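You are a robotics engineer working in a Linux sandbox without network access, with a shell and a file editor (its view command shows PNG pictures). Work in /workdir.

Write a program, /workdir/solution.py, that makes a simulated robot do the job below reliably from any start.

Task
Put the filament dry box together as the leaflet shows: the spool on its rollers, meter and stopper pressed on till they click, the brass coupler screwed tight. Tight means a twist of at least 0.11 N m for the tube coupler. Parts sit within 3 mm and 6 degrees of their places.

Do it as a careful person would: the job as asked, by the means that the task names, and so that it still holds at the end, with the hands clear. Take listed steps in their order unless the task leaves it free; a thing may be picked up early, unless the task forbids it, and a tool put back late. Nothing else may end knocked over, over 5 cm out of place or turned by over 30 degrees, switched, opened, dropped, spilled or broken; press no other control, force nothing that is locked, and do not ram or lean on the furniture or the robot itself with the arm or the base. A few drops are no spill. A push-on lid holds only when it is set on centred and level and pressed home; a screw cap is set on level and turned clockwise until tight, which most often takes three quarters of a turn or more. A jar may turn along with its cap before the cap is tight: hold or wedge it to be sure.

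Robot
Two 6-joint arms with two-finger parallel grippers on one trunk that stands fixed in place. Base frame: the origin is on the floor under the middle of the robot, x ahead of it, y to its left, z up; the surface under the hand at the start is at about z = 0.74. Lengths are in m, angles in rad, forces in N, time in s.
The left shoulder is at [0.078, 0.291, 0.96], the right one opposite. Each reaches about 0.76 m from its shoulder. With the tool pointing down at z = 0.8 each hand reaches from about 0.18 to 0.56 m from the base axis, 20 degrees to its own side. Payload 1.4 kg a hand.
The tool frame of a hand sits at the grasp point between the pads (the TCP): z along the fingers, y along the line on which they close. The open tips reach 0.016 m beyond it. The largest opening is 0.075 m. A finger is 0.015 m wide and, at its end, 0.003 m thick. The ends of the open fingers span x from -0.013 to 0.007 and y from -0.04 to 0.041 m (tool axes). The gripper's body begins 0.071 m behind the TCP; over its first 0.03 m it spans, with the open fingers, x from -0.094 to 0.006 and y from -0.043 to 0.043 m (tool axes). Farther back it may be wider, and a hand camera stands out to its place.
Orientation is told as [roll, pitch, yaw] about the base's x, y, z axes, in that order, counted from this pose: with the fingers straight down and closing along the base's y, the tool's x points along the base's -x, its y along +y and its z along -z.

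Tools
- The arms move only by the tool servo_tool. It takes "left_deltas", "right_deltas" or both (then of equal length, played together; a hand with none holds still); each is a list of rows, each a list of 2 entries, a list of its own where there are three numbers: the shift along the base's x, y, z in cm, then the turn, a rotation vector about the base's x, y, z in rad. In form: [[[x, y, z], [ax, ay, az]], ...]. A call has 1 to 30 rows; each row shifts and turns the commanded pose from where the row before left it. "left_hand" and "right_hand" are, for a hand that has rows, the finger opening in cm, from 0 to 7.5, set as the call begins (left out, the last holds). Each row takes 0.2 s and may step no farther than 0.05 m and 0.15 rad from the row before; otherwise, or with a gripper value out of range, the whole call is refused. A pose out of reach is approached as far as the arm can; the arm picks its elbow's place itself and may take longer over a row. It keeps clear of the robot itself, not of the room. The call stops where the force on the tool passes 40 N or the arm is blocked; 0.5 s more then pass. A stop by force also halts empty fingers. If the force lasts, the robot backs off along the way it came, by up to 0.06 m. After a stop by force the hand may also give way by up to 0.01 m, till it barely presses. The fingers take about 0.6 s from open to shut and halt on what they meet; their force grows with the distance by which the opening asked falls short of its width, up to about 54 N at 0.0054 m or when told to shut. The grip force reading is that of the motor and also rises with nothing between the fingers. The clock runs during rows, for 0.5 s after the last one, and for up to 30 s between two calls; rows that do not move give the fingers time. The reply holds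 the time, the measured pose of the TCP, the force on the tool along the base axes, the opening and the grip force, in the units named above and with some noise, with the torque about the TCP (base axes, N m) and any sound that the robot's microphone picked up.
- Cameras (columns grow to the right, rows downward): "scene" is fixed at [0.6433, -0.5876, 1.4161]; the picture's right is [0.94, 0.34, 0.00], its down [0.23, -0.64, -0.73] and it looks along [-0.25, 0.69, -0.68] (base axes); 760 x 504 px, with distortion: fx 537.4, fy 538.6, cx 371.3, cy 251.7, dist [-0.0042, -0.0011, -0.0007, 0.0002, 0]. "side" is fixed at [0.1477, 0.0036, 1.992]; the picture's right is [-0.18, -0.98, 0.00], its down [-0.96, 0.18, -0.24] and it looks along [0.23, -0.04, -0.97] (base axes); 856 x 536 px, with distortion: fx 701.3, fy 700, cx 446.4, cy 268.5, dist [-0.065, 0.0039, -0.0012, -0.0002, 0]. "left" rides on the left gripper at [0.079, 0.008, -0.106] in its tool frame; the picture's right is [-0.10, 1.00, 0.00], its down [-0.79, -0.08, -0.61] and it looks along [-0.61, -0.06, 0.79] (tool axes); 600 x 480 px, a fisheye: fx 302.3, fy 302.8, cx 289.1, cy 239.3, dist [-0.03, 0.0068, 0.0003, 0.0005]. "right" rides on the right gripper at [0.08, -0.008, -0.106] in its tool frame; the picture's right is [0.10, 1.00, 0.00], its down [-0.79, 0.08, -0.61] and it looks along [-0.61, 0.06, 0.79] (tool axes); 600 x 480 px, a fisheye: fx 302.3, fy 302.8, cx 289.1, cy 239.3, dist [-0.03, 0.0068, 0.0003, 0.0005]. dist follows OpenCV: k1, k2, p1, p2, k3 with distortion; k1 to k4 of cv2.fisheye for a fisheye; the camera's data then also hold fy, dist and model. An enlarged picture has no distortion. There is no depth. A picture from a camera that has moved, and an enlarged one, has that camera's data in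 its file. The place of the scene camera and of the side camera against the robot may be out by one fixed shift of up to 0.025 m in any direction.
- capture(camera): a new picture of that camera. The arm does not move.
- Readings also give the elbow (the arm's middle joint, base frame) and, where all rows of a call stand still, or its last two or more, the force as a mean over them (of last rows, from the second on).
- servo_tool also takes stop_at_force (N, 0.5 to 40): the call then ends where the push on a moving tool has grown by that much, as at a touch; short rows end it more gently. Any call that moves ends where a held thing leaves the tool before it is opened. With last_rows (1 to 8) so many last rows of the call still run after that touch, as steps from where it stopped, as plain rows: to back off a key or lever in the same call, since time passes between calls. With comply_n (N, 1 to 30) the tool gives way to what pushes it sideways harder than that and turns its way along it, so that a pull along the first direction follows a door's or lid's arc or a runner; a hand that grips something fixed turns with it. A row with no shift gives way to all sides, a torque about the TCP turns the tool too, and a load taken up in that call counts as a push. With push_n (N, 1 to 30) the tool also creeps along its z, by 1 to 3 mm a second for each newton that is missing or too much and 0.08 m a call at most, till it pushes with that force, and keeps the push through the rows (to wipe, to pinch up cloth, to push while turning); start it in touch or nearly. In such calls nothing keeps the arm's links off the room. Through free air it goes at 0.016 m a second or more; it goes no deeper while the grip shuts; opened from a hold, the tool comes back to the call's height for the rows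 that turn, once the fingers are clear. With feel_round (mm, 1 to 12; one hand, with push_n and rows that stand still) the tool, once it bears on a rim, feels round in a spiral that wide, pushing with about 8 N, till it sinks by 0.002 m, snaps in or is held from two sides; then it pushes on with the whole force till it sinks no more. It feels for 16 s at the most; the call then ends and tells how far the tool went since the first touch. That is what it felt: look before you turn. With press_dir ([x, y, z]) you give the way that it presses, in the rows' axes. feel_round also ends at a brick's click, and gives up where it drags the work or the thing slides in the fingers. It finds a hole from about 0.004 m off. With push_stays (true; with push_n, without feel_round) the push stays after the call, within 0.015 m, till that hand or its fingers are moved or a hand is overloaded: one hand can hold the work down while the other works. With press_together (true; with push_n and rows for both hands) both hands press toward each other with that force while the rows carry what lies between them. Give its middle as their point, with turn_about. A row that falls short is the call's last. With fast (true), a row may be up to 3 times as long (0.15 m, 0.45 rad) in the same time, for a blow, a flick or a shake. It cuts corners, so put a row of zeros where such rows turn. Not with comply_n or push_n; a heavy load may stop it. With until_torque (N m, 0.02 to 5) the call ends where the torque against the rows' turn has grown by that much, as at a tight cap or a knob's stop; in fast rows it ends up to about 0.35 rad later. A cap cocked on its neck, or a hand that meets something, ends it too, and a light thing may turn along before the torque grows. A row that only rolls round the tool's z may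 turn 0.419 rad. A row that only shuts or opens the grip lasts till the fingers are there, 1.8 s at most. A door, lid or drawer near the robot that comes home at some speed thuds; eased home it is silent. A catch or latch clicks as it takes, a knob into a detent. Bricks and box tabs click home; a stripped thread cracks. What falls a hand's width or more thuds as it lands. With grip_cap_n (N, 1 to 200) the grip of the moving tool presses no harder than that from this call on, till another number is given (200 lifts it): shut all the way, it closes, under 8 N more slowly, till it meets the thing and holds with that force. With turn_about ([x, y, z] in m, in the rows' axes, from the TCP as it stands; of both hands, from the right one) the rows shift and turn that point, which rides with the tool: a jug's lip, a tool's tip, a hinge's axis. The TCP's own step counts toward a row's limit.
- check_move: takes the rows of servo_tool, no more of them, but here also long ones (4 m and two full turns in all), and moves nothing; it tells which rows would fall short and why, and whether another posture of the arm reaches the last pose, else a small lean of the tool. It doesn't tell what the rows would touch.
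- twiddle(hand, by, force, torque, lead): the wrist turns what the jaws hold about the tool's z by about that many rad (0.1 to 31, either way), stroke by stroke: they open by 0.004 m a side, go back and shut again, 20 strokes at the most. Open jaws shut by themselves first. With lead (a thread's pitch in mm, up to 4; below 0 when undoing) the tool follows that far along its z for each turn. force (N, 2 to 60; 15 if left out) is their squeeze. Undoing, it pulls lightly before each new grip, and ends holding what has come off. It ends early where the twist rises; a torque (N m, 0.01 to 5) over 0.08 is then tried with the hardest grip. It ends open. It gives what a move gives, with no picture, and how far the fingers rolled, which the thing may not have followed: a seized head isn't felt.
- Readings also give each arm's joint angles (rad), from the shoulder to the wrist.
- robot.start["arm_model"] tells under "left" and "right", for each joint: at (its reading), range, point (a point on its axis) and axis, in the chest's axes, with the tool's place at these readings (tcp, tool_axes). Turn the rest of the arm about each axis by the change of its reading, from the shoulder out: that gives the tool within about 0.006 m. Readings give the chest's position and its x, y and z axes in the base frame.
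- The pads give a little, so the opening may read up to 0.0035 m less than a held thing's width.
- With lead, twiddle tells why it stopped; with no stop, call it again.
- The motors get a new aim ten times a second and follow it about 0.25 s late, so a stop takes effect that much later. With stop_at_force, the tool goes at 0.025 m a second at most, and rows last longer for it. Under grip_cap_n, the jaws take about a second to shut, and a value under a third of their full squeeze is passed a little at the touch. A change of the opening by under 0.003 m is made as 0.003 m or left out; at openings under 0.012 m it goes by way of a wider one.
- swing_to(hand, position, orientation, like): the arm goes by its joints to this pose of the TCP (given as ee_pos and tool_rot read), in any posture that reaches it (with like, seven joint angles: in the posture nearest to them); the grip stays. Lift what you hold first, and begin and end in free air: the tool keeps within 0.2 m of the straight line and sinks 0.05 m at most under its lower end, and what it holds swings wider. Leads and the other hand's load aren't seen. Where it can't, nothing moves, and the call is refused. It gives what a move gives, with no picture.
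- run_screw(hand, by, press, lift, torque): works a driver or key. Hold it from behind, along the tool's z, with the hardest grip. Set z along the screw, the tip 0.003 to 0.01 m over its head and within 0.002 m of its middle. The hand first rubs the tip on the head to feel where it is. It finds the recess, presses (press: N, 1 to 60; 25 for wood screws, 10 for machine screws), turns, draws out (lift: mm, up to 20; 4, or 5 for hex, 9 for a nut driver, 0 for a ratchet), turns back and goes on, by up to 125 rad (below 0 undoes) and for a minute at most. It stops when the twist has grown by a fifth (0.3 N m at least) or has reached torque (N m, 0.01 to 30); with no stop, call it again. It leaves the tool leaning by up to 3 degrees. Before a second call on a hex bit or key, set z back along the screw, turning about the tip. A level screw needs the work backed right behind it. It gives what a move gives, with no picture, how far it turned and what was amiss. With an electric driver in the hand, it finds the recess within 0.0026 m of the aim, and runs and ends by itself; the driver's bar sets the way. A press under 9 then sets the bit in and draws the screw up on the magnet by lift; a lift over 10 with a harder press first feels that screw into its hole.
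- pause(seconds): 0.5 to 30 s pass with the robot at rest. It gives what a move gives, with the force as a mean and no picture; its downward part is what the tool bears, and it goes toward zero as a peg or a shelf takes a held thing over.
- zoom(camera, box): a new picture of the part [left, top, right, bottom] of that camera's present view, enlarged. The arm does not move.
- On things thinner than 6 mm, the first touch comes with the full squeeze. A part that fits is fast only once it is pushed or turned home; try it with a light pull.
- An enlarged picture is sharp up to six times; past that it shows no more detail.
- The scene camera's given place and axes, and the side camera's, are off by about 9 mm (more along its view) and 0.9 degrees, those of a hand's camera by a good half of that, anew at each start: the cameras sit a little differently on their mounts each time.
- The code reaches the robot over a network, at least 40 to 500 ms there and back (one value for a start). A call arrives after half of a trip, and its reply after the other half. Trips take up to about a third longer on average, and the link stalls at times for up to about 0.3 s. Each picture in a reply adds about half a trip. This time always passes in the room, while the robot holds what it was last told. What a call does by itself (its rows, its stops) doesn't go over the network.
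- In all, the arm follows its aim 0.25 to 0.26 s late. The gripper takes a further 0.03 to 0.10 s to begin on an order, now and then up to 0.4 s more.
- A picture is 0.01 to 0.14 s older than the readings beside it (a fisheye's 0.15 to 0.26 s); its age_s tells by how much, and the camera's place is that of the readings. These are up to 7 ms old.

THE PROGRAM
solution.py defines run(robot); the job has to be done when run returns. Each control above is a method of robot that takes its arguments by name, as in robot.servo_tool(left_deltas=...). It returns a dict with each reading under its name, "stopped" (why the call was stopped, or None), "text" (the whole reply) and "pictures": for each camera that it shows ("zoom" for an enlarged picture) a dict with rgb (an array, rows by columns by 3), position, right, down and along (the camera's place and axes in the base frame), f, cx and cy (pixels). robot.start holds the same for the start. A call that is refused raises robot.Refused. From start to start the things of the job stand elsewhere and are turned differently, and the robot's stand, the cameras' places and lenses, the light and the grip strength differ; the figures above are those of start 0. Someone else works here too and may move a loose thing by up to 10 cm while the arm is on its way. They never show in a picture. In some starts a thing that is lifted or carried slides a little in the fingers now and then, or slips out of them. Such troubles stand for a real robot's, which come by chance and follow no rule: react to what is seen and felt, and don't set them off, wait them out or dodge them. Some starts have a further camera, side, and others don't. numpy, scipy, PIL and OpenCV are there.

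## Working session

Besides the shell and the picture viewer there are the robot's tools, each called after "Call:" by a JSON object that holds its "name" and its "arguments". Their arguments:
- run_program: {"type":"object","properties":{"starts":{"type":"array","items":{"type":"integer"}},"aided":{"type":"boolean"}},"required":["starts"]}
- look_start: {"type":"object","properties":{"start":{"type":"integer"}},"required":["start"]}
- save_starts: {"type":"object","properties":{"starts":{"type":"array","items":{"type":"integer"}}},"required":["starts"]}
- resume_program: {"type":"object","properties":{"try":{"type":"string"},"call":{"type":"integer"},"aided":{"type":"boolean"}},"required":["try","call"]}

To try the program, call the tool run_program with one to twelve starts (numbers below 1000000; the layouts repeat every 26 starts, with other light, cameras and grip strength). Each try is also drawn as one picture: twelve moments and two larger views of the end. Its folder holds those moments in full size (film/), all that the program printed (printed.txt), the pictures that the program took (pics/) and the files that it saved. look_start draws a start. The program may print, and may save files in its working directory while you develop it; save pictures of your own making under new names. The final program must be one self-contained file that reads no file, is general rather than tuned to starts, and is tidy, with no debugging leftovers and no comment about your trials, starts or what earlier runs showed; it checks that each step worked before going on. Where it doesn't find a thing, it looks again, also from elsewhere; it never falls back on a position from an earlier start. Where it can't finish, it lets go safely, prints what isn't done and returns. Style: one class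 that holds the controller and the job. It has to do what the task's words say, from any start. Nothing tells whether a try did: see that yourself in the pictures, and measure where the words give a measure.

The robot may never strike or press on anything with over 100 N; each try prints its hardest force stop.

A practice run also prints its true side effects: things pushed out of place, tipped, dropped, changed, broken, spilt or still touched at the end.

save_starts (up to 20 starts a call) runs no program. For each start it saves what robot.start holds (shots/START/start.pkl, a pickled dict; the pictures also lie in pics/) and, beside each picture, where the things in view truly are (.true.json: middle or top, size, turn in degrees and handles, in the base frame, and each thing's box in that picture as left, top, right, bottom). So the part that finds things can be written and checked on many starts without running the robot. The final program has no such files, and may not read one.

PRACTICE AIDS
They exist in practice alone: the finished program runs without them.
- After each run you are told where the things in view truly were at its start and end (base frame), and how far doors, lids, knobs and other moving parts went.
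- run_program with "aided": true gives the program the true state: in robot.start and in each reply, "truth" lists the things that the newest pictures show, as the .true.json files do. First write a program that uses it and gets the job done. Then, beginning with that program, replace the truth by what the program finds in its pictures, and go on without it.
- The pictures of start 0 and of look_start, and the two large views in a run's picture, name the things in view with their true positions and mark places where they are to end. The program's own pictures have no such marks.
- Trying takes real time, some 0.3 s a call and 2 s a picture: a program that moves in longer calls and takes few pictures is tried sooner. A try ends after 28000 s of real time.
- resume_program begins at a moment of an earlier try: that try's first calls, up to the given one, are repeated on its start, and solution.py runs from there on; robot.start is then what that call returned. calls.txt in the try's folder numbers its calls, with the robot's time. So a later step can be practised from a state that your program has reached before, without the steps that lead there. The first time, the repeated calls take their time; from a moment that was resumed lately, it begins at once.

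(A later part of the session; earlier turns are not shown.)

Call:
{"name": "run_program", "arguments": {"starts": [3,5,9,11,13,16,18,21,22,25], "aided": true}}

```text
start 3: the program ran to its end; ended at 1079 s after 471 calls; force stops 0; side effects: none; picture: runs/043_start3/film.png
truly, at the start (base frame, m): roller base middle [0.506, 0.067, 0.76], turned 177.0 degrees; spool roller middle [0.375, -0.303, 0.753], turned -50.0 degrees; desiccant cartridge middle [0.431, -0.1, 0.775], turned 130.0 degrees; spool roller middle [0.352, -0.219, 0.758], turned 92.0 degrees; desiccant cartridge middle [0.363, 0.095, 0.775], turned -130.0 degrees; sample spool middle [0.441, -0.322, 0.791], turned 136.0 degrees; clear hood middle [0.474, 0.208, 0.829], turned -1.0 degrees; humidity meter middle [0.552, -0.052, 0.754], turned -154.0 degrees; outlet stopper middle [0.309, 0.048, 0.754], turned -5.0 degrees; tube coupler middle [0.397, 0.3, 0.752], turned 12.0 degrees; folded blue t-shirt middle [0.455, 0.445, 0.771], turned -89.0 degrees; blue t-shirt middle [0.487, -0.501, 0.777], its own corners (two of the hem, then the upper outer ends) [[0.464, -0.53, 0.745], [0.474, -0.471, 0.745], [0.458, -0.412, 0.745], [0.534, -0.546, 0.745]], the middle of its top edge [0.501, -0.475, 0.804], 19% lying open; folded blue t-shirt middle [0.465, 0.45, 0.75], turned -91.0 degrees; shirt basket middle [0.48, -0.492, 0.77], turned -90.0 degrees; dry box kit board middle [0.447, 0.003, 0.743], turned -91.0 degrees; roller rest middle [0.369, -0.191, 0.752], turned -91.0 degrees
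truly, at the end (base frame, m): roller base middle [0.51, 0.065, 0.76], turned 177.0 degrees; spool roller middle [0.375, -0.303, 0.753], turned -50.0 degrees; desiccant cartridge middle [0.432, -0.101, 0.775], turned 133.0 degrees; spool roller middle [0.352, -0.219, 0.758], turned 92.0 degrees; desiccant cartridge middle [0.364, 0.095, 0.775], turned -130.0 degrees; sample spool middle [0.441, -0.322, 0.791], turned 136.0 degrees; clear hood middle [0.51, 0.065, 0.837], turned 178.0 degrees; humidity meter middle [0.531, -0.011, 0.754], turned -76.0 degrees; outlet stopper middle [0.598, 0.424, 0.748], turned 143.0 degrees; tube coupler middle [0.434, 0.052, 0.909], turned 141.0 degrees; folded blue t-shirt middle [0.455, 0.445, 0.771], turned -89.0 degrees; folded blue t-shirt middle [0.465, 0.45, 0.75], turned -91.0 degrees; blue t-shirt middle [0.487, -0.502, 0.777], its own corners (two of the hem, then the upper outer ends) [[0.464, -0.53, 0.745], [0.474, -0.471, 0.745], [0.458, -0.412, 0.745], [0.534, -0.547, 0.745]], the middle of its top edge [0.501, -0.475, 0.804], 19% lying open; shirt basket middle [0.48, -0.492, 0.77], turned -90.0 degrees; roller rest middle [0.369, -0.191, 0.752], turned -91.0 degrees

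start 5: the program ran to its end; ended at 650 s after 309 calls; force stops 0; side effects: none; picture: runs/043_start5/film.png
truly, at the start (base frame, m): roller base middle [0.456, 0.033, 0.76], turned 12.0 degrees; spool roller middle [0.299, -0.294, 0.754], turned 42.0 degrees; desiccant cartridge middle [0.311, -0.078, 0.775], turned -109.0 degrees; spool roller middle [0.334, -0.226, 0.759], turned -88.0 degrees; desiccant cartridge middle [0.523, -0.09, 0.775], turned 101.0 degrees; sample spool middle [0.439, -0.247, 0.806], turned 125.0 degrees; clear hood middle [0.417, 0.233, 0.829], turned -19.0 degrees; humidity meter middle [0.282, 0.007, 0.754], turned 152.0 degrees; outlet stopper middle [0.282, 0.263, 0.754], turned -129.0 degrees; tube coupler middle [0.365, 0.121, 0.755], turned 14.0 degrees; roller rest middle [0.333, -0.195, 0.752], turned -88.0 degrees; dry box kit board middle [0.401, 0.003, 0.743], turned -88.0 degrees; spool cradle middle [0.489, -0.194, 0.753], turned -88.0 degrees; folded blue t-shirt middle [0.405, 0.445, 0.771], turned -89.0 degrees; folded blue t-shirt middle [0.415, 0.45, 0.75], turned -91.0 degrees
truly, at the end (base frame, m): roller base middle [0.456, 0.033, 0.76], turned 12.0 degrees; spool roller middle [0.3, -0.293, 0.753], turned 46.0 degrees; desiccant cartridge middle [0.311, -0.078, 0.775], turned -109.0 degrees; spool roller middle [0.334, -0.226, 0.759], turned -88.0 degrees; desiccant cartridge middle [0.523, -0.09, 0.775], turned 101.0 degrees; sample spool middle [0.439, -0.247, 0.806], turned 125.0 degrees; clear hood middle [0.455, 0.032, 0.837], turned -168.0 degrees; humidity meter middle [0.516, 0.045, 0.906], turned -168.0 degrees; outlet stopper middle [0.406, 0.044, 0.906], turned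 18.0 degrees; tube coupler middle [0.384, 0.001, 0.909], turned -29.0 degrees; folded blue t-shirt middle [0.405, 0.445, 0.771], turned -89.0 degrees; folded blue t-shirt middle [0.415, 0.45, 0.75], turned -91.0 degrees; blue t-shirt middle [0.438, -0.499, 0.777], its own corners (two of the hem, then the upper outer ends) [[0.414, -0.528, 0.745], [0.425, -0.469, 0.745], [0.408, -0.41, 0.745], [0.484, -0.545, 0.745]], the middle of its top edge [0.452, -0.472, 0.804], 19% lying open; shirt basket middle [0.43, -0.49, 0.77], turned -90.0 degrees; roller rest middle [0.333, -0.195, 0.752], turned -88.0 degrees

start 9: the program ran to its end; ended at 1515 s after 527 calls; force stops 0; side effects: dry coupler on the floor; picture: runs/043_start9/film.png
truly, at the start (base frame, m): roller base middle [0.563, 0.04, 0.76], turned -93.0 degrees; spool roller middle [0.434, -0.166, 0.759], turned -90.0 degrees; desiccant cartridge middle [0.655, -0.076, 0.775], turned -87.0 degrees; spool roller middle [0.435, -0.318, 0.75], turned 161.0 degrees; desiccant cartridge middle [0.423, -0.117, 0.775], turned -76.0 degrees; sample spool middle [0.58, -0.335, 0.795], turned -163.0 degrees; clear hood middle [0.52, 0.221, 0.829], turned -10.0 degrees; humidity meter middle [0.381, 0.063, 0.754], turned 11.0 degrees; outlet stopper middle [0.365, -0.018, 0.754], turned 45.0 degrees; tube coupler middle [0.365, 0.158, 0.755], turned 85.0 degrees; roller rest middle [0.434, -0.195, 0.752], turned -90.0 degrees; dry box kit board middle [0.51, 0.0, 0.743], turned -90.0 degrees; spool cradle middle [0.59, -0.2, 0.753], turned -90.0 degrees; folded blue t-shirt middle [0.505, 0.445, 0.771], turned -89.0 degrees; folded blue t-shirt middle [0.515, 0.449, 0.75], turned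 -91.0 degrees
truly, at the end (base frame, m): roller base middle [0.563, 0.04, 0.76], turned -93.0 degrees; spool roller middle [0.434, -0.166, 0.759], turned -90.0 degrees; desiccant cartridge middle [0.655, -0.076, 0.775], turned -87.0 degrees; spool roller middle [0.435, -0.318, 0.75], turned 161.0 degrees; desiccant cartridge middle [0.423, -0.117, 0.775], turned -76.0 degrees; sample spool middle [0.58, -0.335, 0.795], turned -163.0 degrees; clear hood middle [0.564, 0.04, 0.837], turned 87.0 degrees; humidity meter middle [0.393, -0.062, 0.754], turned 59.0 degrees; outlet stopper middle [0.588, 0.085, 0.906], turned -44.0 degrees; tube coupler middle [-0.604, -0.211, 0.011], turned 154.0 degrees; folded blue t-shirt middle [0.505, 0.445, 0.771], turned -89.0 degrees; folded blue t-shirt middle [0.515, 0.449, 0.75], turned -91.0 degrees; blue t-shirt middle [0.538, -0.502, 0.776], its own corners (two of the hem, then the upper outer ends) [[0.514, -0.53, 0.745], [0.525, -0.471, 0.745], [0.509, -0.412, 0.745], [0.584, -0.547, 0.745]], the middle of its top edge [0.552, -0.475, 0.804], 19% lying open; shirt basket middle [0.53, -0.492, 0.77], turned -90.0 degrees; roller rest middle [0.434, -0.195, 0.752], turned -90.0 degrees

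start 11: the program ran to its end; ended at 1398 s after 536 calls; force stops 0; side effects: dry stopper on the floor; picture: runs/043_start11/film.png
truly, at the start (base frame, m): roller base middle [0.536, 0.006, 0.76], turned -85.0 degrees; spool roller middle [0.469, -0.174, 0.756], turned -164.0 degrees; desiccant cartridge middle [0.335, -0.005, 0.775], turned 146.0 degrees; spool roller middle [0.551, -0.318, 0.75], turned -119.0 degrees; desiccant cartridge middle [0.284, 0.133, 0.751], turned 44.0 degrees; sample spool middle [0.537, -0.19, 0.809], turned -91.0 degrees; clear hood middle [0.492, 0.217, 0.829], turned -1.0 degrees; humidity meter middle [0.301, -0.083, 0.752], turned 133.0 degrees; outlet stopper middle [0.296, -0.181, 0.748], turned -84.0 degrees; tube coupler middle [0.377, 0.293, 0.755], turned -80.0 degrees; roller rest middle [0.381, -0.181, 0.752], turned -91.0 degrees; dry box kit board middle [0.462, 0.012, 0.743], turned -91.0 degrees; spool cradle middle [0.537, -0.19, 0.753], turned -91.0 degrees; folded blue t-shirt middle [0.455, 0.445, 0.771], turned -89.0 degrees; folded blue t-shirt middle [0.465, 0.449, 0.75], turned -91.0 degrees
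truly, at the end (base frame, m): roller base middle [0.537, 0.006, 0.76], turned -85.0 degrees; spool roller middle [0.469, -0.174, 0.757], turned -164.0 degrees; desiccant cartridge middle [0.335, -0.005, 0.775], turned 146.0 degrees; spool roller middle [0.551, -0.318, 0.75], turned -119.0 degrees; desiccant cartridge middle [0.284, 0.133, 0.751], turned 44.0 degrees; sample spool middle [0.537, -0.19, 0.809], turned -91.0 degrees; clear hood middle [0.538, 0.006, 0.837], turned 95.0 degrees; humidity meter middle [0.543, -0.055, 0.906], turned 94.0 degrees; outlet stopper middle [0.284, -0.545, 0.008], turned 7.0 degrees; tube coupler middle [0.516, 0.081, 0.909], turned -63.0 degrees; folded blue t-shirt middle [0.455, 0.445, 0.771], turned -89.0 degrees; folded blue t-shirt middle [0.465, 0.449, 0.75], turned -91.0 degrees; blue t-shirt middle [0.488, -0.499, 0.777], its own corners (two of the hem, then the upper outer ends) [[0.464, -0.528, 0.745], [0.475, -0.469, 0.745], [0.458, -0.41, 0.745], [0.534, -0.545, 0.745]], the middle of its top edge [0.502, -0.472, 0.804], 19% lying open; shirt basket middle [0.48, -0.49, 0.77], turned -90.0 degrees; roller rest middle [0.381, -0.181, 0.752], turned -91.0 degrees

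start 13: the program ran to its end; ended at 1342 s after 528 calls; force stops 0; side effects: none; picture: runs/043_start13/film.png
truly, at the start (base frame, m): roller base middle [0.437, 0.079, 0.76], turned 91.0 degrees; spool roller middle [0.418, -0.252, 0.754], turned -167.0 degrees; desiccant cartridge middle [0.548, 0.09, 0.775], turned 150.0 degrees; spool roller middle [0.287, -0.153, 0.758], turned -83.0 degrees; desiccant cartridge middle [0.295, 0.287, 0.775], turned -148.0 degrees; sample spool middle [0.49, -0.15, 0.809], turned -90.0 degrees; clear hood middle [0.435, 0.255, 0.829], turned 0.0 degrees; humidity meter middle [0.423, -0.092, 0.754], turned -92.0 degrees; outlet stopper middle [0.268, 0.009, 0.754], turned -7.0 degrees; tube coupler middle [0.249, 0.186, 0.752], turned -67.0 degrees; blue t-shirt middle [0.438, -0.449, 0.777], its own corners (two of the hem, then the upper outer ends) [[0.414, -0.478, 0.745], [0.425, -0.419, 0.745], [0.408, -0.36, 0.745], [0.484, -0.495, 0.745]], the middle of its top edge [0.452, -0.422, 0.804], 19% lying open; shirt basket middle [0.43, -0.44, 0.77], turned -90.0 degrees; folded blue t-shirt middle [0.405, 0.495, 0.771], turned -89.0 degrees; dry box kit board middle [0.41, 0.05, 0.743], turned -90.0 degrees; roller rest middle [0.334, -0.145, 0.752], turned -90.0 degrees; folded blue t-shirt middle [0.415, 0.5, 0.75], turned -91.0 degrees
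truly, at the end (base frame, m): roller base middle [0.438, 0.079, 0.76], turned 91.0 degrees; spool roller middle [0.417, -0.252, 0.753], turned -168.0 degrees; desiccant cartridge middle [0.548, 0.09, 0.775], turned 150.0 degrees; spool roller middle [0.287, -0.155, 0.758], turned -82.0 degrees; desiccant cartridge middle [0.295, 0.287, 0.775], turned -148.0 degrees; sample spool middle [0.309, -0.042, 0.806], turned 29.0 degrees; clear hood middle [0.438, 0.078, 0.837], turned 91.0 degrees; humidity meter middle [0.44, 0.015, 0.906], turned 92.0 degrees; outlet stopper middle [0.472, -0.051, 0.755], turned 59.0 degrees; tube coupler middle [0.421, 0.153, 0.909], turned 133.0 degrees; folded blue t-shirt middle [0.405, 0.495, 0.771], turned -89.0 degrees; folded blue t-shirt middle [0.415, 0.5, 0.75], turned -91.0 degrees; blue t-shirt middle [0.438, -0.449, 0.777], its own corners (two of the hem, then the upper outer ends) [[0.414, -0.478, 0.745], [0.425, -0.419, 0.745], [0.408, -0.36, 0.745], [0.484, -0.495, 0.745]], the middle of its top edge [0.452, -0.422, 0.804], 19% lying open; shirt basket middle [0.43, -0.44, 0.77], turned -90.0 degrees; roller rest middle [0.334, -0.145, 0.752], turned -90.0 degrees

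start 16: the program ran to its end; ended at 828 s after 320 calls; force stops 0; side effects: none; picture: runs/043_start16/film.png
truly, at the start (base frame, m): roller base middle [0.475, -0.106, 0.76], turned -89.0 degrees; spool roller middle [0.372, -0.274, 0.759], turned -89.0 degrees; desiccant cartridge middle [0.344, -0.153, 0.775], turned 2.0 degrees; spool roller middle [0.369, -0.411, 0.754], turned 160.0 degrees; desiccant cartridge middle [0.323, -0.009, 0.775], turned 170.0 degrees; sample spool middle [0.561, -0.437, 0.795], turned 13.0 degrees; clear hood middle [0.466, 0.099, 0.829], turned 1.0 degrees; humidity meter middle [0.57, -0.157, 0.754], turned 127.0 degrees; outlet stopper middle [0.606, -0.048, 0.748], turned 92.0 degrees; tube coupler middle [0.297, -0.126, 0.755], turned -143.0 degrees; roller rest middle [0.373, -0.303, 0.752], turned -89.0 degrees; blue t-shirt middle [0.488, -0.602, 0.776], its own corners (two of the hem, then the upper outer ends) [[0.464, -0.63, 0.745], [0.475, -0.571, 0.745], [0.459, -0.512, 0.745], [0.534, -0.647, 0.745]], the middle of its top edge [0.502, -0.576, 0.804], 19% lying open; shirt basket middle [0.48, -0.592, 0.77], turned -90.0 degrees; dry box kit board middle [0.445, -0.106, 0.743], turned -89.0 degrees; spool cradle middle [0.529, -0.305, 0.753], turned -89.0 degrees; folded blue t-shirt middle [0.455, 0.345, 0.771], turned -89.0 degrees
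truly, at the end (base frame, m): roller base middle [0.478, -0.106, 0.76], turned -88.0 degrees; spool roller middle [0.372, -0.274, 0.759], turned -89.0 degrees; desiccant cartridge middle [0.381, 0.072, 0.775], turned 45.0 degrees; spool roller middle [0.371, -0.412, 0.753], turned 160.0 degrees; desiccant cartridge middle [0.323, -0.009, 0.775], turned 170.0 degrees; sample spool middle [0.561, -0.437, 0.795], turned 13.0 degrees; clear hood middle [0.479, -0.107, 0.837], turned -88.0 degrees; humidity meter middle [0.57, -0.157, 0.754], turned 127.0 degrees; outlet stopper middle [0.606, -0.048, 0.748], turned 92.0 degrees; tube coupler middle [0.497, -0.182, 0.909], turned 165.0 degrees; roller rest middle [0.373, -0.303, 0.752], turned -89.0 degrees; blue t-shirt middle [0.488, -0.602, 0.776], its own corners (two of the hem, then the upper outer ends) [[0.464, -0.63, 0.745], [0.475, -0.571, 0.745], [0.459, -0.512, 0.745], [0.534, -0.647, 0.745]], the middle of its top edge [0.502, -0.576, 0.804], 19% lying open; folded blue t-shirt middle [0.455, 0.345, 0.771], turned -89.0 degrees; shirt basket middle [0.48, -0.592, 0.77], turned -90.0 degrees; folded blue t-shirt middle [0.465, 0.35, 0.75], turned -91.0 degrees; spool cradle middle [0.529, -0.305, 0.753], turned -89.0 degrees

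start 18: the program ran to its end; ended at 1116 s after 511 calls; force stops 0; side effects: none; picture: runs/043_start18/film.png
truly, at the start (base frame, m): roller base middle [0.402, 0.027, 0.76], turned 175.0 degrees; spool roller middle [0.351, -0.209, 0.756], turned -4.0 degrees; desiccant cartridge middle [0.261, -0.117, 0.775], turned 136.0 degrees; spool roller middle [0.235, -0.319, 0.754], turned -3.0 degrees; desiccant cartridge middle [0.246, 0.076, 0.775], turned 35.0 degrees; sample spool middle [0.423, -0.366, 0.8], turned 85.0 degrees; clear hood middle [0.376, 0.171, 0.829], turned -2.0 degrees; humidity meter middle [0.222, 0.158, 0.754], turned 165.0 degrees; outlet stopper middle [0.433, 0.237, 0.754], turned -61.0 degrees; tube coupler middle [0.222, 0.231, 0.755], turned 73.0 degrees; dry box kit board middle [0.345, -0.034, 0.743], turned -92.0 degrees; roller rest middle [0.264, -0.226, 0.752], turned -92.0 degrees; spool cradle middle [0.42, -0.236, 0.753], turned -92.0 degrees; folded blue t-shirt middle [0.355, 0.395, 0.771], turned -89.0 degrees; folded blue t-shirt middle [0.365, 0.399, 0.75], turned -91.0 degrees; dry box leaflet middle [0.678, -0.029, 0.873], turned -82.0 degrees
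truly, at the end (base frame, m): roller base middle [0.405, 0.026, 0.76], turned 175.0 degrees; spool roller middle [0.351, -0.209, 0.757], turned -4.0 degrees; desiccant cartridge middle [0.261, -0.117, 0.775], turned 136.0 degrees; spool roller middle [0.235, -0.32, 0.754], turned -3.0 degrees; desiccant cartridge middle [0.246, 0.076, 0.775], turned 35.0 degrees; sample spool middle [0.423, -0.366, 0.8], turned 85.0 degrees; clear hood middle [0.406, 0.026, 0.837], turned -5.0 degrees; humidity meter middle [0.344, 0.031, 0.906], turned -4.0 degrees; outlet stopper middle [0.45, 0.0, 0.906], turned -48.0 degrees; tube coupler middle [0.483, 0.035, 0.909], turned 142.0 degrees; blue t-shirt middle [0.388, -0.553, 0.776], its own corners (two of the hem, then the upper outer ends) [[0.364, -0.581, 0.745], [0.375, -0.522, 0.745], [0.359, -0.463, 0.745], [0.433, -0.598, 0.745]], the middle of its top edge [0.402, -0.526, 0.804], 19% lying open; folded blue t-shirt middle [0.355, 0.395, 0.771], turned -89.0 degrees; shirt basket middle [0.38, -0.543, 0.77], turned -91.0 degrees; folded blue t-shirt middle [0.365, 0.399, 0.75], turned -91.0 degrees; roller rest middle [0.264, -0.226, 0.752], turned -92.0 degrees; spool cradle middle [0.42, -0.236, 0.753], turned -92.0 degrees

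start 21: the program ran to its end; ended at 1888 s after 595 calls; force stops 0; side effects: dry meter on the floor; dry coupler on the floor; picture: runs/043_start21/film.png
truly, at the start (base frame, m): roller base middle [0.44, -0.1, 0.76], turned -90.0 degrees; spool roller middle [0.399, -0.392, 0.753], turned -137.0 degrees; desiccant cartridge middle [0.556, -0.291, 0.775], turned 9.0 degrees; spool roller middle [0.341, -0.395, 0.754], turned -15.0 degrees; desiccant cartridge middle [0.527, -0.128, 0.775], turned 83.0 degrees; sample spool middle [0.49, -0.3, 0.809], turned -90.0 degrees; clear hood middle [0.435, 0.105, 0.829], turned 0.0 degrees; humidity meter middle [0.271, -0.029, 0.754], turned 150.0 degrees; outlet stopper middle [0.246, 0.089, 0.748], turned -123.0 degrees; tube coupler middle [0.457, 0.034, 0.755], turned -18.0 degrees; dry box kit board middle [0.41, -0.1, 0.743], turned -90.0 degrees; roller rest middle [0.334, -0.295, 0.752], turned -90.0 degrees; spool cradle middle [0.49, -0.3, 0.753], turned -90.0 degrees; folded blue t-shirt middle [0.405, 0.345, 0.771], turned -89.0 degrees; folded blue t-shirt middle [0.415, 0.349, 0.75], turned -91.0 degrees; dry box leaflet middle [0.705, -0.175, 0.873], turned -89.0 degrees
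truly, at the end (base frame, m): roller base middle [0.44, -0.1, 0.76], turned -90.0 degrees; spool roller middle [0.399, -0.392, 0.753], turned -138.0 degrees; desiccant cartridge middle [0.556, -0.291, 0.775], turned 9.0 degrees; spool roller middle [0.342, -0.395, 0.753], turned -14.0 degrees; desiccant cartridge middle [0.527, -0.128, 0.775], turned 83.0 degrees; sample spool middle [0.49, -0.3, 0.809], turned -90.0 degrees; clear hood middle [0.441, -0.099, 0.837], turned -90.0 degrees; humidity meter middle [0.118, 0.035, 0.008], turned 142.0 degrees; outlet stopper middle [0.419, -0.145, 0.906], turned -109.0 degrees; tube coupler middle [-0.376, -1.707, 0.011], turned -70.0 degrees; blue t-shirt middle [0.438, -0.599, 0.777], its own corners (two of the hem, then the upper outer ends) [[0.414, -0.628, 0.745], [0.425, -0.569, 0.745], [0.408, -0.51, 0.745], [0.484, -0.645, 0.745]], the middle of its top edge [0.452, -0.572, 0.804], 19% lying open; shirt basket middle [0.43, -0.59, 0.77], turned -90.0 degrees; folded blue t-shirt middle [0.405, 0.345, 0.771], turned -89.0 degrees; roller rest middle [0.334, -0.295, 0.752], turned -90.0 degrees; folded blue t-shirt middle [0.415, 0.349, 0.75], turned -91.0 degrees; spool cradle middle [0.49, -0.3, 0.753], turned -90.0 degrees

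start 22: the program ran to its end; ended at 819 s after 348 calls; force stops 0; side effects: none; picture: runs/043_start22/film.png
truly, at the start (base frame, m): roller base middle [0.454, -0.126, 0.76], turned -9.0 degrees; spool roller middle [0.293, -0.44, 0.753], turned 31.0 degrees; desiccant cartridge middle [0.493, -0.252, 0.775], turned 121.0 degrees; spool roller middle [0.427, -0.488, 0.75], turned 90.0 degrees; desiccant cartridge middle [0.248, -0.145, 0.775], turned -4.0 degrees; sample spool middle [0.463, -0.358, 0.809], turned -93.0 degrees; clear hood middle [0.442, 0.056, 0.829], turned 54.0 degrees; humidity meter middle [0.394, -0.293, 0.754], turned -98.0 degrees; outlet stopper middle [0.264, -0.271, 0.754], turned -121.0 degrees; tube coupler middle [0.306, 0.072, 0.755], turned 162.0 degrees; roller rest middle [0.307, -0.346, 0.752], turned -93.0 degrees; dry box kit board middle [0.393, -0.155, 0.743], turned -93.0 degrees; spool cradle middle [0.463, -0.358, 0.753], turned -93.0 degrees; folded blue t-shirt middle [0.405, 0.295, 0.771], turned -89.0 degrees; folded blue t-shirt middle [0.415, 0.299, 0.75], turned -91.0 degrees; dry box leaflet middle [0.694, -0.151, 0.873], turned -88.0 degrees
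truly, at the end (base frame, m): roller base middle [0.457, -0.124, 0.76], turned -8.0 degrees; spool roller middle [0.293, -0.44, 0.753], turned 31.0 degrees; desiccant cartridge middle [0.493, -0.252, 0.775], turned 121.0 degrees; spool roller middle [0.427, -0.488, 0.75], turned 90.0 degrees; desiccant cartridge middle [0.248, -0.145, 0.775], turned -4.0 degrees; sample spool middle [0.466, -0.36, 0.809], turned -91.0 degrees; clear hood middle [0.456, -0.124, 0.837], turned -8.0 degrees; humidity meter middle [0.373, -0.356, 0.754], turned -36.0 degrees; outlet stopper middle [0.499, -0.152, 0.906], turned 9.0 degrees; tube coupler middle [0.533, -0.118, 0.909], turned -23.0 degrees; roller rest middle [0.308, -0.345, 0.752], turned -93.0 degrees; blue t-shirt middle [0.438, -0.649, 0.777], its own corners (two of the hem, then the upper outer ends) [[0.414, -0.678, 0.745], [0.425, -0.619, 0.745], [0.408, -0.56, 0.745], [0.484, -0.695, 0.745]], the middle of its top edge [0.452, -0.622, 0.804], 19% lying open; shirt basket middle [0.43, -0.64, 0.77], turned -90.0 degrees; folded blue t-shirt middle [0.405, 0.295, 0.771], turned -89.0 degrees; folded blue t-shirt middle [0.415, 0.299, 0.75], turned -91.0 degrees; spool cradle middle [0.464, -0.36, 0.753], turned -92.0 degrees

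start 25: the program ran to its end; ended at 399 s after 208 calls; force stops 0; side effects: none; picture: runs/043_start25/film.png
truly, at the start (base frame, m): roller base middle [0.492, -0.097, 0.76], turned -89.0 degrees; spool roller middle [0.433, -0.422, 0.75], turned 39.0 degrees; desiccant cartridge middle [0.597, 0.002, 0.775], turned 78.0 degrees; spool roller middle [0.349, -0.38, 0.754], turned -167.0 degrees; desiccant cartridge middle [0.579, -0.158, 0.775], turned 13.0 degrees; sample spool middle [0.544, -0.297, 0.809], turned -89.0 degrees; clear hood middle [0.485, 0.108, 0.829], turned 1.0 degrees; humidity meter middle [0.3, -0.26, 0.752], turned 30.0 degrees; outlet stopper middle [0.325, 0.16, 0.754], turned 155.0 degrees; tube coupler middle [0.393, -0.205, 0.755], turned 168.0 degrees; roller rest middle [0.388, -0.293, 0.752], turned -89.0 degrees; dry box kit board middle [0.462, -0.098, 0.743], turned -89.0 degrees; folded blue t-shirt middle [0.455, 0.345, 0.771], turned -89.0 degrees; spool cradle middle [0.544, -0.297, 0.753], turned -89.0 degrees; folded blue t-shirt middle [0.465, 0.35, 0.75], turned -91.0 degrees
truly, at the end (base frame, m): roller base middle [0.492, -0.097, 0.76], turned -90.0 degrees; spool roller middle [0.433, -0.422, 0.75], turned 39.0 degrees; desiccant cartridge middle [0.597, 0.002, 0.775], turned 78.0 degrees; spool roller middle [0.349, -0.38, 0.754], turned -167.0 degrees; desiccant cartridge middle [0.579, -0.158, 0.775], turned 13.0 degrees; sample spool middle [0.544, -0.297, 0.809], turned -89.0 degrees; clear hood middle [0.492, -0.097, 0.837], turned -89.0 degrees; humidity meter middle [0.301, -0.29, 0.761], turned -92.0 degrees; outlet stopper middle [0.325, 0.16, 0.754], turned 155.0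 degrees; tube coupler middle [0.393, -0.205, 0.755], turned 168.0 degrees; blue t-shirt middle [0.488, -0.599, 0.777], its own corners (two of the hem, then the upper outer ends) [[0.464, -0.628, 0.745], [0.475, -0.569, 0.745], [0.458, -0.51, 0.745], [0.534, -0.645, 0.745]], the middle of its top edge [0.502, -0.572, 0.804], 19% lying open; shirt basket middle [0.48, -0.59, 0.77], turned -90.0 degrees; roller rest middle [0.388, -0.293, 0.752], turned -89.0 degrees; folded blue t-shirt middle [0.455, 0.345, 0.771], turned -89.0 degrees; folded blue t-shirt middle [0.465, 0.35, 0.75], turned -91.0 degrees; spool cradle middle [0.544, -0.297, 0.753], turned -89.0 degrees
```

```bash
cd /workdir; cp bak/final_040.py solution.py; cat > dev/sum2.sh <<'E'
#!/bin/bash
r=$1; shift
for s in "$@"; do echo "== $s"; grep -E "GAVE|DROP|PLACED|TAKE|Trying|Giving|STRAY|Traceback|Error|found" runs/${r}_start$s/log.txt | sed -E "s/^\[([0-9]+) [0-9]+s\] +/\1 /; s/\[\{'name.*'centre': (\[[^]]*\]).*'tilt': ([0-9]+).*/\1 t\2/; s/ cost ([0-9.]+) width ([0-9]+) tilt / \1 w\2 t/; s/TAKE //; s/ to (base|hood)//; s/ left/ L/; s/ right/ R/; s/Trying again: the /!! /; s/cartridge /car/; s/roller /rol/; s/found .*z-axis \[[^]]*\]/found/; s/ to board/>b/; s/PLACED ([a-z]+).*/OK/; s/DROP [a-z]+ \[.* ([0-9]+)\.\]/DROP z\1/; s/ ([0-9]+\.[0-9])[0-9]+ w/ \1 w/g; s/, /,/g; s/0\.([0-9])/.\1/g" | grep -v "let fall" | sed -E 's/^[0-9]+ (stopper|meter|coupler|hood|spool|car|rol)/\1/' | uniq -c | sed -E 's/^ +1 //; s/^ +([0-9]+) /\1x /' | paste -sd'|' | cut -c1-${W:-1200}; done
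E
bash dev/sum2.sh 043 3 9 11 13 16 21 22 25
```

```text
== 3
hood L 3.2 w44 t0>b|hood L 1.2 w44 t45|120 OK|meter L 1.4 w41 t40|131 DROP z921|141 found [([.531,-.011,.754],180)]|meter R 4.4 w41 t30>b|!! meter lies otherwise than it seemed.|meter R 6.3 w41 t32>b|!! meter lies otherwise than it seemed.|meter R 6.3 w41 t20>b|!! meter lies otherwise than it seemed.|meter R 6.2 w41 t30>b|!! R arm doesn't reach there.|meter R 7.0 w41 t30>b|!! meter lies otherwise than it seemed.|meter R 5.2 w41 t20>b|!! meter lies otherwise than it seemed.|156 GAVE UP meter [.531,-.011,.754] t180|coupler L .3 w22 t3|168 DROP z914|    STRAY meter .00 3.54|177 found [([.545,.165,.755],180)]|coupler L 8.1 w22 t50>b|coupler L 4.5 w18 t2>b|coupler R 1.8 w22 t40|240 DROP z900|    STRAY meter .01 3.54|249 found [([.416,-.085,.757],90)]|coupler L 5.6 w18 t45>b|coupler R 1.9 w22 t40|355 OK|stopper L .2 w17 t9|368 DROP z914|377 found [([.331,.029,.754],0)]|stopper L .3 w17 t8|392 DROP z954|435 found [([.598,.424,.748],180)]|!! stopper can't be grasped as it seems to lie.|446 found [([.598,.424,.748],180)]|!! stopper can't be grasped as it seems to lie.|454 found [([.598,.424,.748],180)]|!! stopper can't be grasped as it seems to lie.|    STRAY spool .06 .71|462 found [([.598
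== 9
hood L 5.2 w14 t9>b|hood L 1.5 w44 t50|96 OK|meter L 1.4 w41 t41|106 DROP z957|    STRAY stopper .01 2.85|118 found [([.344,-.026,.751],170)]|meter L 4.1 w41 t26>b|!! meter lies otherwise than it seemed.|meter L 4.2 w41 t31>b|!! meter lies otherwise than it seemed.|meter L 4.2 w41 t28>b|meter R .8 w41 t40>b|meter R 1.4 w41 t41|183 DROP z924|192 found [([.457,-.068,.754],0)]|meter R 3.4 w41 t7>b|211 GAVE UP meter [.393,-.062,.754] t0|coupler L .6 w22 t25|224 DROP z900|2x     STRAY meter .01 3.53|    STRAY meter .01 3.52|!! coupler was not found.|    STRAY meter .00 2.64|278 found [([-.604,-.211,.011],90)]|!! coupler is not where it was.|    STRAY meter .01 3.53|    STRAY meter .05 3.54|    STRAY meter .03 3.54|!! coupler was not found.|    STRAY meter .04 3.55|331 found [([-.604,-.211,.011],90)]|!! coupler is not where it was.|    STRAY meter .06 2.39|2x     STRAY meter .05 3.02|!! coupler was not found.|    STRAY meter .12 1.42|385 found [([-.604,-.211,.011],90)]|!! coupler is not where it was.|388 GAVE UP coupler [-.604,-.211,.011] t90|stopper L 1.0 w17 t28|404 DROP z938|    STRAY meter .01 .56|    STRAY coupler .02 2.19|413 found [([.466,-.01,.754],0)]|stopper L 1.1 w17 t40|427 D
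== 11
hood L 1.6 w44 t50|83 OK|meter R 1.1 w41 t35|96 DROP z925|105 found [([.542,-.056,.906],0)]|meter R 1.9 w41 t29|128 DROP z935|137 found [([.542,-.056,.906],0)]|meter R 1.2 w41 t30|179 OK|coupler L .4 w22 t15|191 DROP z885|200 found [([.471,.203,.755],0)]|coupler L .8 w22 t19|212 DROP z902|221 found [([.46,.231,.755],0)]|coupler L .7 w22 t18|280 OK|stopper L 1.2 w17 t30|294 DROP z995|4x !! stopper was not found.|491 found [([.284,-.545,.008],0)]|!! stopper can't be grasped as it seems to lie.|!! stopper was not found.|535 GAVE UP stopper [.284,-.545,.008] t0
== 13
hood L .3 w44 t24|81 OK|meter L 3.0 w41 t10>b|meter L .5 w41 t20|118 DROP z946|127 found [([.432,.129,.905],0)]|meter L .5 w41 t21|137 DROP z951|147 found [([.439,.017,.906],0)]|spool R 1.3 w44 t3>b|!! meter is not where it was.|193 found [([.439,.017,.906],0)]|meter L .6 w41 t22|258 OK|coupler L .5 w22 t15|268 DROP z953|277 found [([.366,.062,.757],90)]|spool R 5.7 w44 t3>b|coupler R 5.5 w18 t26>b|coupler L 2.2 w22 t40|349 DROP z1002|358 found [([.329,.136,.757],90)]|coupler R 5.7 w22 t20>b|coupler L 2.2 w22 t40|424 OK|stopper L 1.6 w17 t11|!! stopper is not where it was.|434 found [([.315,.058,.754],0)]|stopper L .8 w17 t30|446 DROP z939|455 found [([.316,.077,.755],90)]|stopper R 7.0 w15 t2>b|stopper R 3.8 w17 t28|495 DROP z926|504 found [([.472,-.051,.755],90)]|!! stopper can't be grasped as it seems to lie.|514 found [([.472,-.051,.755],90)]|!! stopper can't be grasped as it seems to lie.|524 found [([.472,-.051,.755],90)]|!! stopper can't be grasped as it seems to lie.|526 GAVE UP stopper [.472,-.051,.755] t90
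== 16
hood R 1.3 w44 t40|86 OK|!! meter can't be grasped as it seems to lie.|94 found [([.57,-.157,.754],0)]|!! meter can't be grasped as it seems to lie.|102 found [([.57,-.157,.754],0)]|!! meter can't be grasped as it seems to lie.|110 found [([.57,-.157,.754],0)]|!! meter can't be grasped as it seems to lie.|118 found [([.57,-.157,.754],0)]|!! meter can't be grasped as it seems to lie.|126 found [([.57,-.157,.754],0)]|!! meter can't be grasped as it seems to lie.|134 found [([.57,-.157,.754],0)]|!! meter can't be grasped as it seems to lie.|134 GAVE UP meter [.57,-.157,.754] t0|coupler R .2 w22 t8|144 DROP z942|    STRAY meter .01 3.55|    STRAY rol2 .14 2.52|153 found [([.398,-.126,.755],0)]|car1 R 2.1 w22 t1>b|coupler R 1.9 w22 t48|184 DROP z892|    STRAY meter .03 2.68|193 found [([.393,-.073,.755],0)]|coupler R 1.7 w22 t48|257 OK|!! stopper can't be grasped as it seems to lie.|267 found [([.606,-.048,.748],90)]|!! stopper can't be grasped as it seems to lie.|277 found [([.606,-.048,.748],90)]|!! stopper can't be grasped as it seems to lie.|287 found [([.606,-.048,.748],90)]|!! stopper can't be grasped as it seems to lie.|297 found [([.606,-.048,.748],90)]|!! stopper can't be grasp
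== 21
hood R 1.0 w44 t35|91 OK|meter L .9 w41 t32|104 DROP z900|5x !! meter was not found.|    STRAY car1 .15 1.46|!! meter was not found.|372 GAVE UP meter [.118,.035,.008] t0|coupler R 1.0 w22 t29|385 DROP z933|    STRAY meter .00 3.54|394 found [([.382,.078,.755],180)]|coupler L 6.9 w22 t28>b|coupler R 4.3 w22 t22>b|coupler R 1.4 w22 t50|461 DROP z882|    STRAY meter .01 3.58|472 found [([-.376,-1.707,.011],90)]|!! coupler is not where it was.|    STRAY meter .03 3.56|482 found [([-.376,-1.707,.011],90)]|!! coupler is not where it was.|    STRAY spool .03 .71|    STRAY meter .01 3.56|    STRAY car2 .13 .60|    STRAY spool .12 1.35|    STRAY meter .01 3.57|    STRAY car1 .14 1.81|    STRAY car2 .13 .60|    STRAY meter .02 3.54|!! coupler was not found.|525 GAVE UP coupler [-.376,-1.707,.011] t90|stopper R .2 w17 t2|534 DROP z926|    STRAY meter .02 2.78|543 found [([.335,-.016,.754],0)]|stopper R .2 w17 t1|553 DROP z845|    STRAY meter .00 2.70|562 found [([.307,-.01,.754],0)]|stopper R .2 w17 t2|593 OK
== 22
hood R 1.5 w14 t30|88 OK|meter R .8 w41 t29|!! meter slipped out of the fingers.|107 found [([.373,-.357,.754],180)]|meter R 8.7 w41 t46>b|!! meter lies otherwise than it seemed.|meter R 1.2 w41 t20|!! meter lies otherwise than it seemed.|meter R 8.5 w41 t49>b|!! meter lies otherwise than it seemed.|meter R .8 w41 t30|!! meter lies otherwise than it seemed.|meter R 8.7 w41 t50>b|!! meter lies otherwise than it seemed.|meter R .9 w41 t32|!! meter lies otherwise than it seemed.|121 GAVE UP meter [.373,-.357,.754] t180|coupler R .7 w22 t21|137 DROP z851|    STRAY meter .00 3.57|149 found [([.328,.075,.755],0)]|coupler R .6 w22 t19|164 DROP z945|    STRAY meter .00 .61|173 found [([.512,-.161,.906],180)]|coupler R .6 w22 t20|!! coupler lies otherwise than it seemed.|coupler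 R 11.2 w22 t50>b|coupler R 7.1 w18 t2>b|!! coupler slipped out of the fingers.|218 found [([.369,-.283,.757],90)]|coupler R 7.2 w22 t1>b|coupler R 4.3 w22 t30|275 OK|stopper R .3 w17 t12|287 DROP z889|296 found [([.448,-.23,.754],0)]|stopper R 1.2 w17 t29|307 DROP z907|316 found [([.433,-.302,.754],0)]|stopper R 1.4 w17 t44|347 OK
== 25
hood R 1.7 w44 t45|92 OK|meter R .9 w41 t22|108 DROP z870|117 found [([.301,-.29,.761],90)]|meter L 2.8 w41 t31>b|6x !! L arm was stopped (out of reach).|146 GAVE UP meter [.301,-.29,.761] t90|7x !! L arm was stopped (out of reach).|174 GAVE UP coupler [.393,-.205,.755] t0|7x !! L arm was stopped (out of reach).|202 GAVE UP stopper [.325,.16,.754] t0
```

```bash
cd /workdir && ls bak | tail -30 && cmp solution.py bak/final_040.py && echo same && wc -l src/*.py && cat dev/lg.sh
```

```text
sol_dev.py
sol_drops.py
sol_late.py
sol_probe2.py
sol_probe_screw.py
sol_topple.py
sol_topple2.py
sol_upset.py
src_029
src_030
src_031
src_032
src_033
src_034
src_035
src_036
src_037
src_038
src_039
src_040
src_041
src_042
src_043
src_2234
src_s10a
src_s5a
src_s6a
src_s7a
src_s8a
src_s9a
same
   145 src/a_geometry.py
   253 src/b_fit.py
    86 src/c_models.py
   218 src/d_arms.py
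   183 src/e_kinds.py
   199 src/f_search.py
   352 src/g_control.py
   257 src/h_survey.py
   337 src/i_hands.py
   284 src/j_job.py
  2314 total
#!/bin/bash
# part of a log: dev/lg.sh 032 29 first last [width]
awk -v a=$3 -v b=$4 '{ if (match($0,/^\[[0-9]+ /)) n=substr($0,2,RLENGTH-2)+0; if (n>=a && n<=b) print }' runs/$1_start$2/log.txt | cut -c1-${5:-170} | head -${N:-70}
```

```bash
cd /workdir && ls runs | tail -30 && bash dev/lg.sh 043 25 100 160 220
```

```text
041_start0
041_start14
041_start18
041_start20
041_start23
041_start24
041_start3
041_start5
041_start8
041_start9
042_start1
042_start10
042_start12
042_start15
042_start17
042_start19
042_start2
042_start4
042_start6
042_start7
043_start11
043_start13
043_start16
043_start18
043_start21
043_start22
043_start25
043_start3
043_start5
043_start9
[104 246s]   settle [-0.4  1.2 -1.7] -> [  1.7   0.4   0.4 -15.1 -15.9  -7.1] 5 steps
[107 250s]   hold open 39.6 sup 0.69 seen 0.80 moved [-0.   0.1 -0.6  6.1  5.4  0.4]
[108 255s] DROP meter [ 300. -251.  870.]
[109 256s]   !! ['heard: thud']
Trying again: the meter was let fall.
[109 256s] checkpoint find109
[109 256s] FIND meter [ 300.2 -251.1  870.2]
    cand meter 1 levels 1s [(46, 69, [296, -297, 763]), (54, 67, [296, -297, 763]), (50, 63, [298, -298, 761])]
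[117 270s]   found [ 296.1 -297.3  762.6] z-axis [-1.0, 0.04, -0.0] [([0.301, -0.29, 0.761], 90)]
[119 280s]   refit meter sup 0.54 seen 0.85 moved [  2.2   0.5  -0.2  13.8  28.2 -23.2]
[119 280s] TAKE meter left cost 2.87 width 41 tilt 31 to board
[123 303s]   refit meter sup 0.39 seen 0.63 moved [  -2.3   -2.9    0.5   -3.  -157.1   62.5]
[125 307s]   !! ["left hand out of reach, approached as far as the arm can: row 1 (row 1: the arm would meet the robot's body; short by 0.007 m and 0.017 rad)"]
Trying again: the left arm was stopped (out of reach).
[129 311s]   !! ["left hand out of reach, approached as far as the arm can: row 3 (row 3: the arm would meet the robot's body; short by 0.005 m and 0.0 rad)"]
Trying again: the left arm was stopped (out of reach).
[133 315s]   !! ["left hand out of reach, approached as far as the arm can: row 3 (row 3: the arm would meet the robot's body; short by 0.006 m and 0.0 rad)"]
Trying again: the left arm was stopped (out of reach).
[137 319s]   !! ["left hand out of reach, approached as far as the arm can: row 3 (row 3: the arm would meet the robot's body; short by 0.005 m and 0.0 rad)"]
Trying again: the left arm was stopped (out of reach).
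[141 324s]   !! ["left hand out of reach, approached as far as the arm can: row 5 (row 5: the arm would meet the robot's body; short by 0.003 m and 0.0 rad)"]
Trying again: the left arm was stopped (out of reach).
[145 329s]   !! ["left hand out of reach, approached as far as the arm can: row 8 (row 8: the arm would meet the robot's body; short by 0.005 m and 0.0 rad)"]
Trying again: the left arm was stopped (out of reach).
[146 330s] GAVE UP meter [{'name': 'humidity meter', 'centre': [0.301, -0.29, 0.761], 'size': [0.041, 0.041, 0.016], 'yaw': -92.0, 'tilt': 90, 'foot_top_z': [0.732, 0.789]}]
[149 333s]   !! ["left hand out of reach, approached as far as the arm can: row 3 (row 3: the arm would meet the robot's body; short by 0.004 m and 0.0 rad)"]
Trying again: the left arm was stopped (out of reach).
[153 337s]   !! ["left hand out of reach, approached as far as the arm can: row 3 (row 3: the arm would meet the robot's body; short by 0.004 m and 0.0 rad)"]
Trying again: the left arm was stopped (out of reach).
[157 341s]   !! ["left hand out of reach, approached as far as the arm can: row 3 (row 3: the arm would meet the robot's body; short by 0.005 m and 0.0 rad)"]
Trying again: the left arm was stopped (out of reach).
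```

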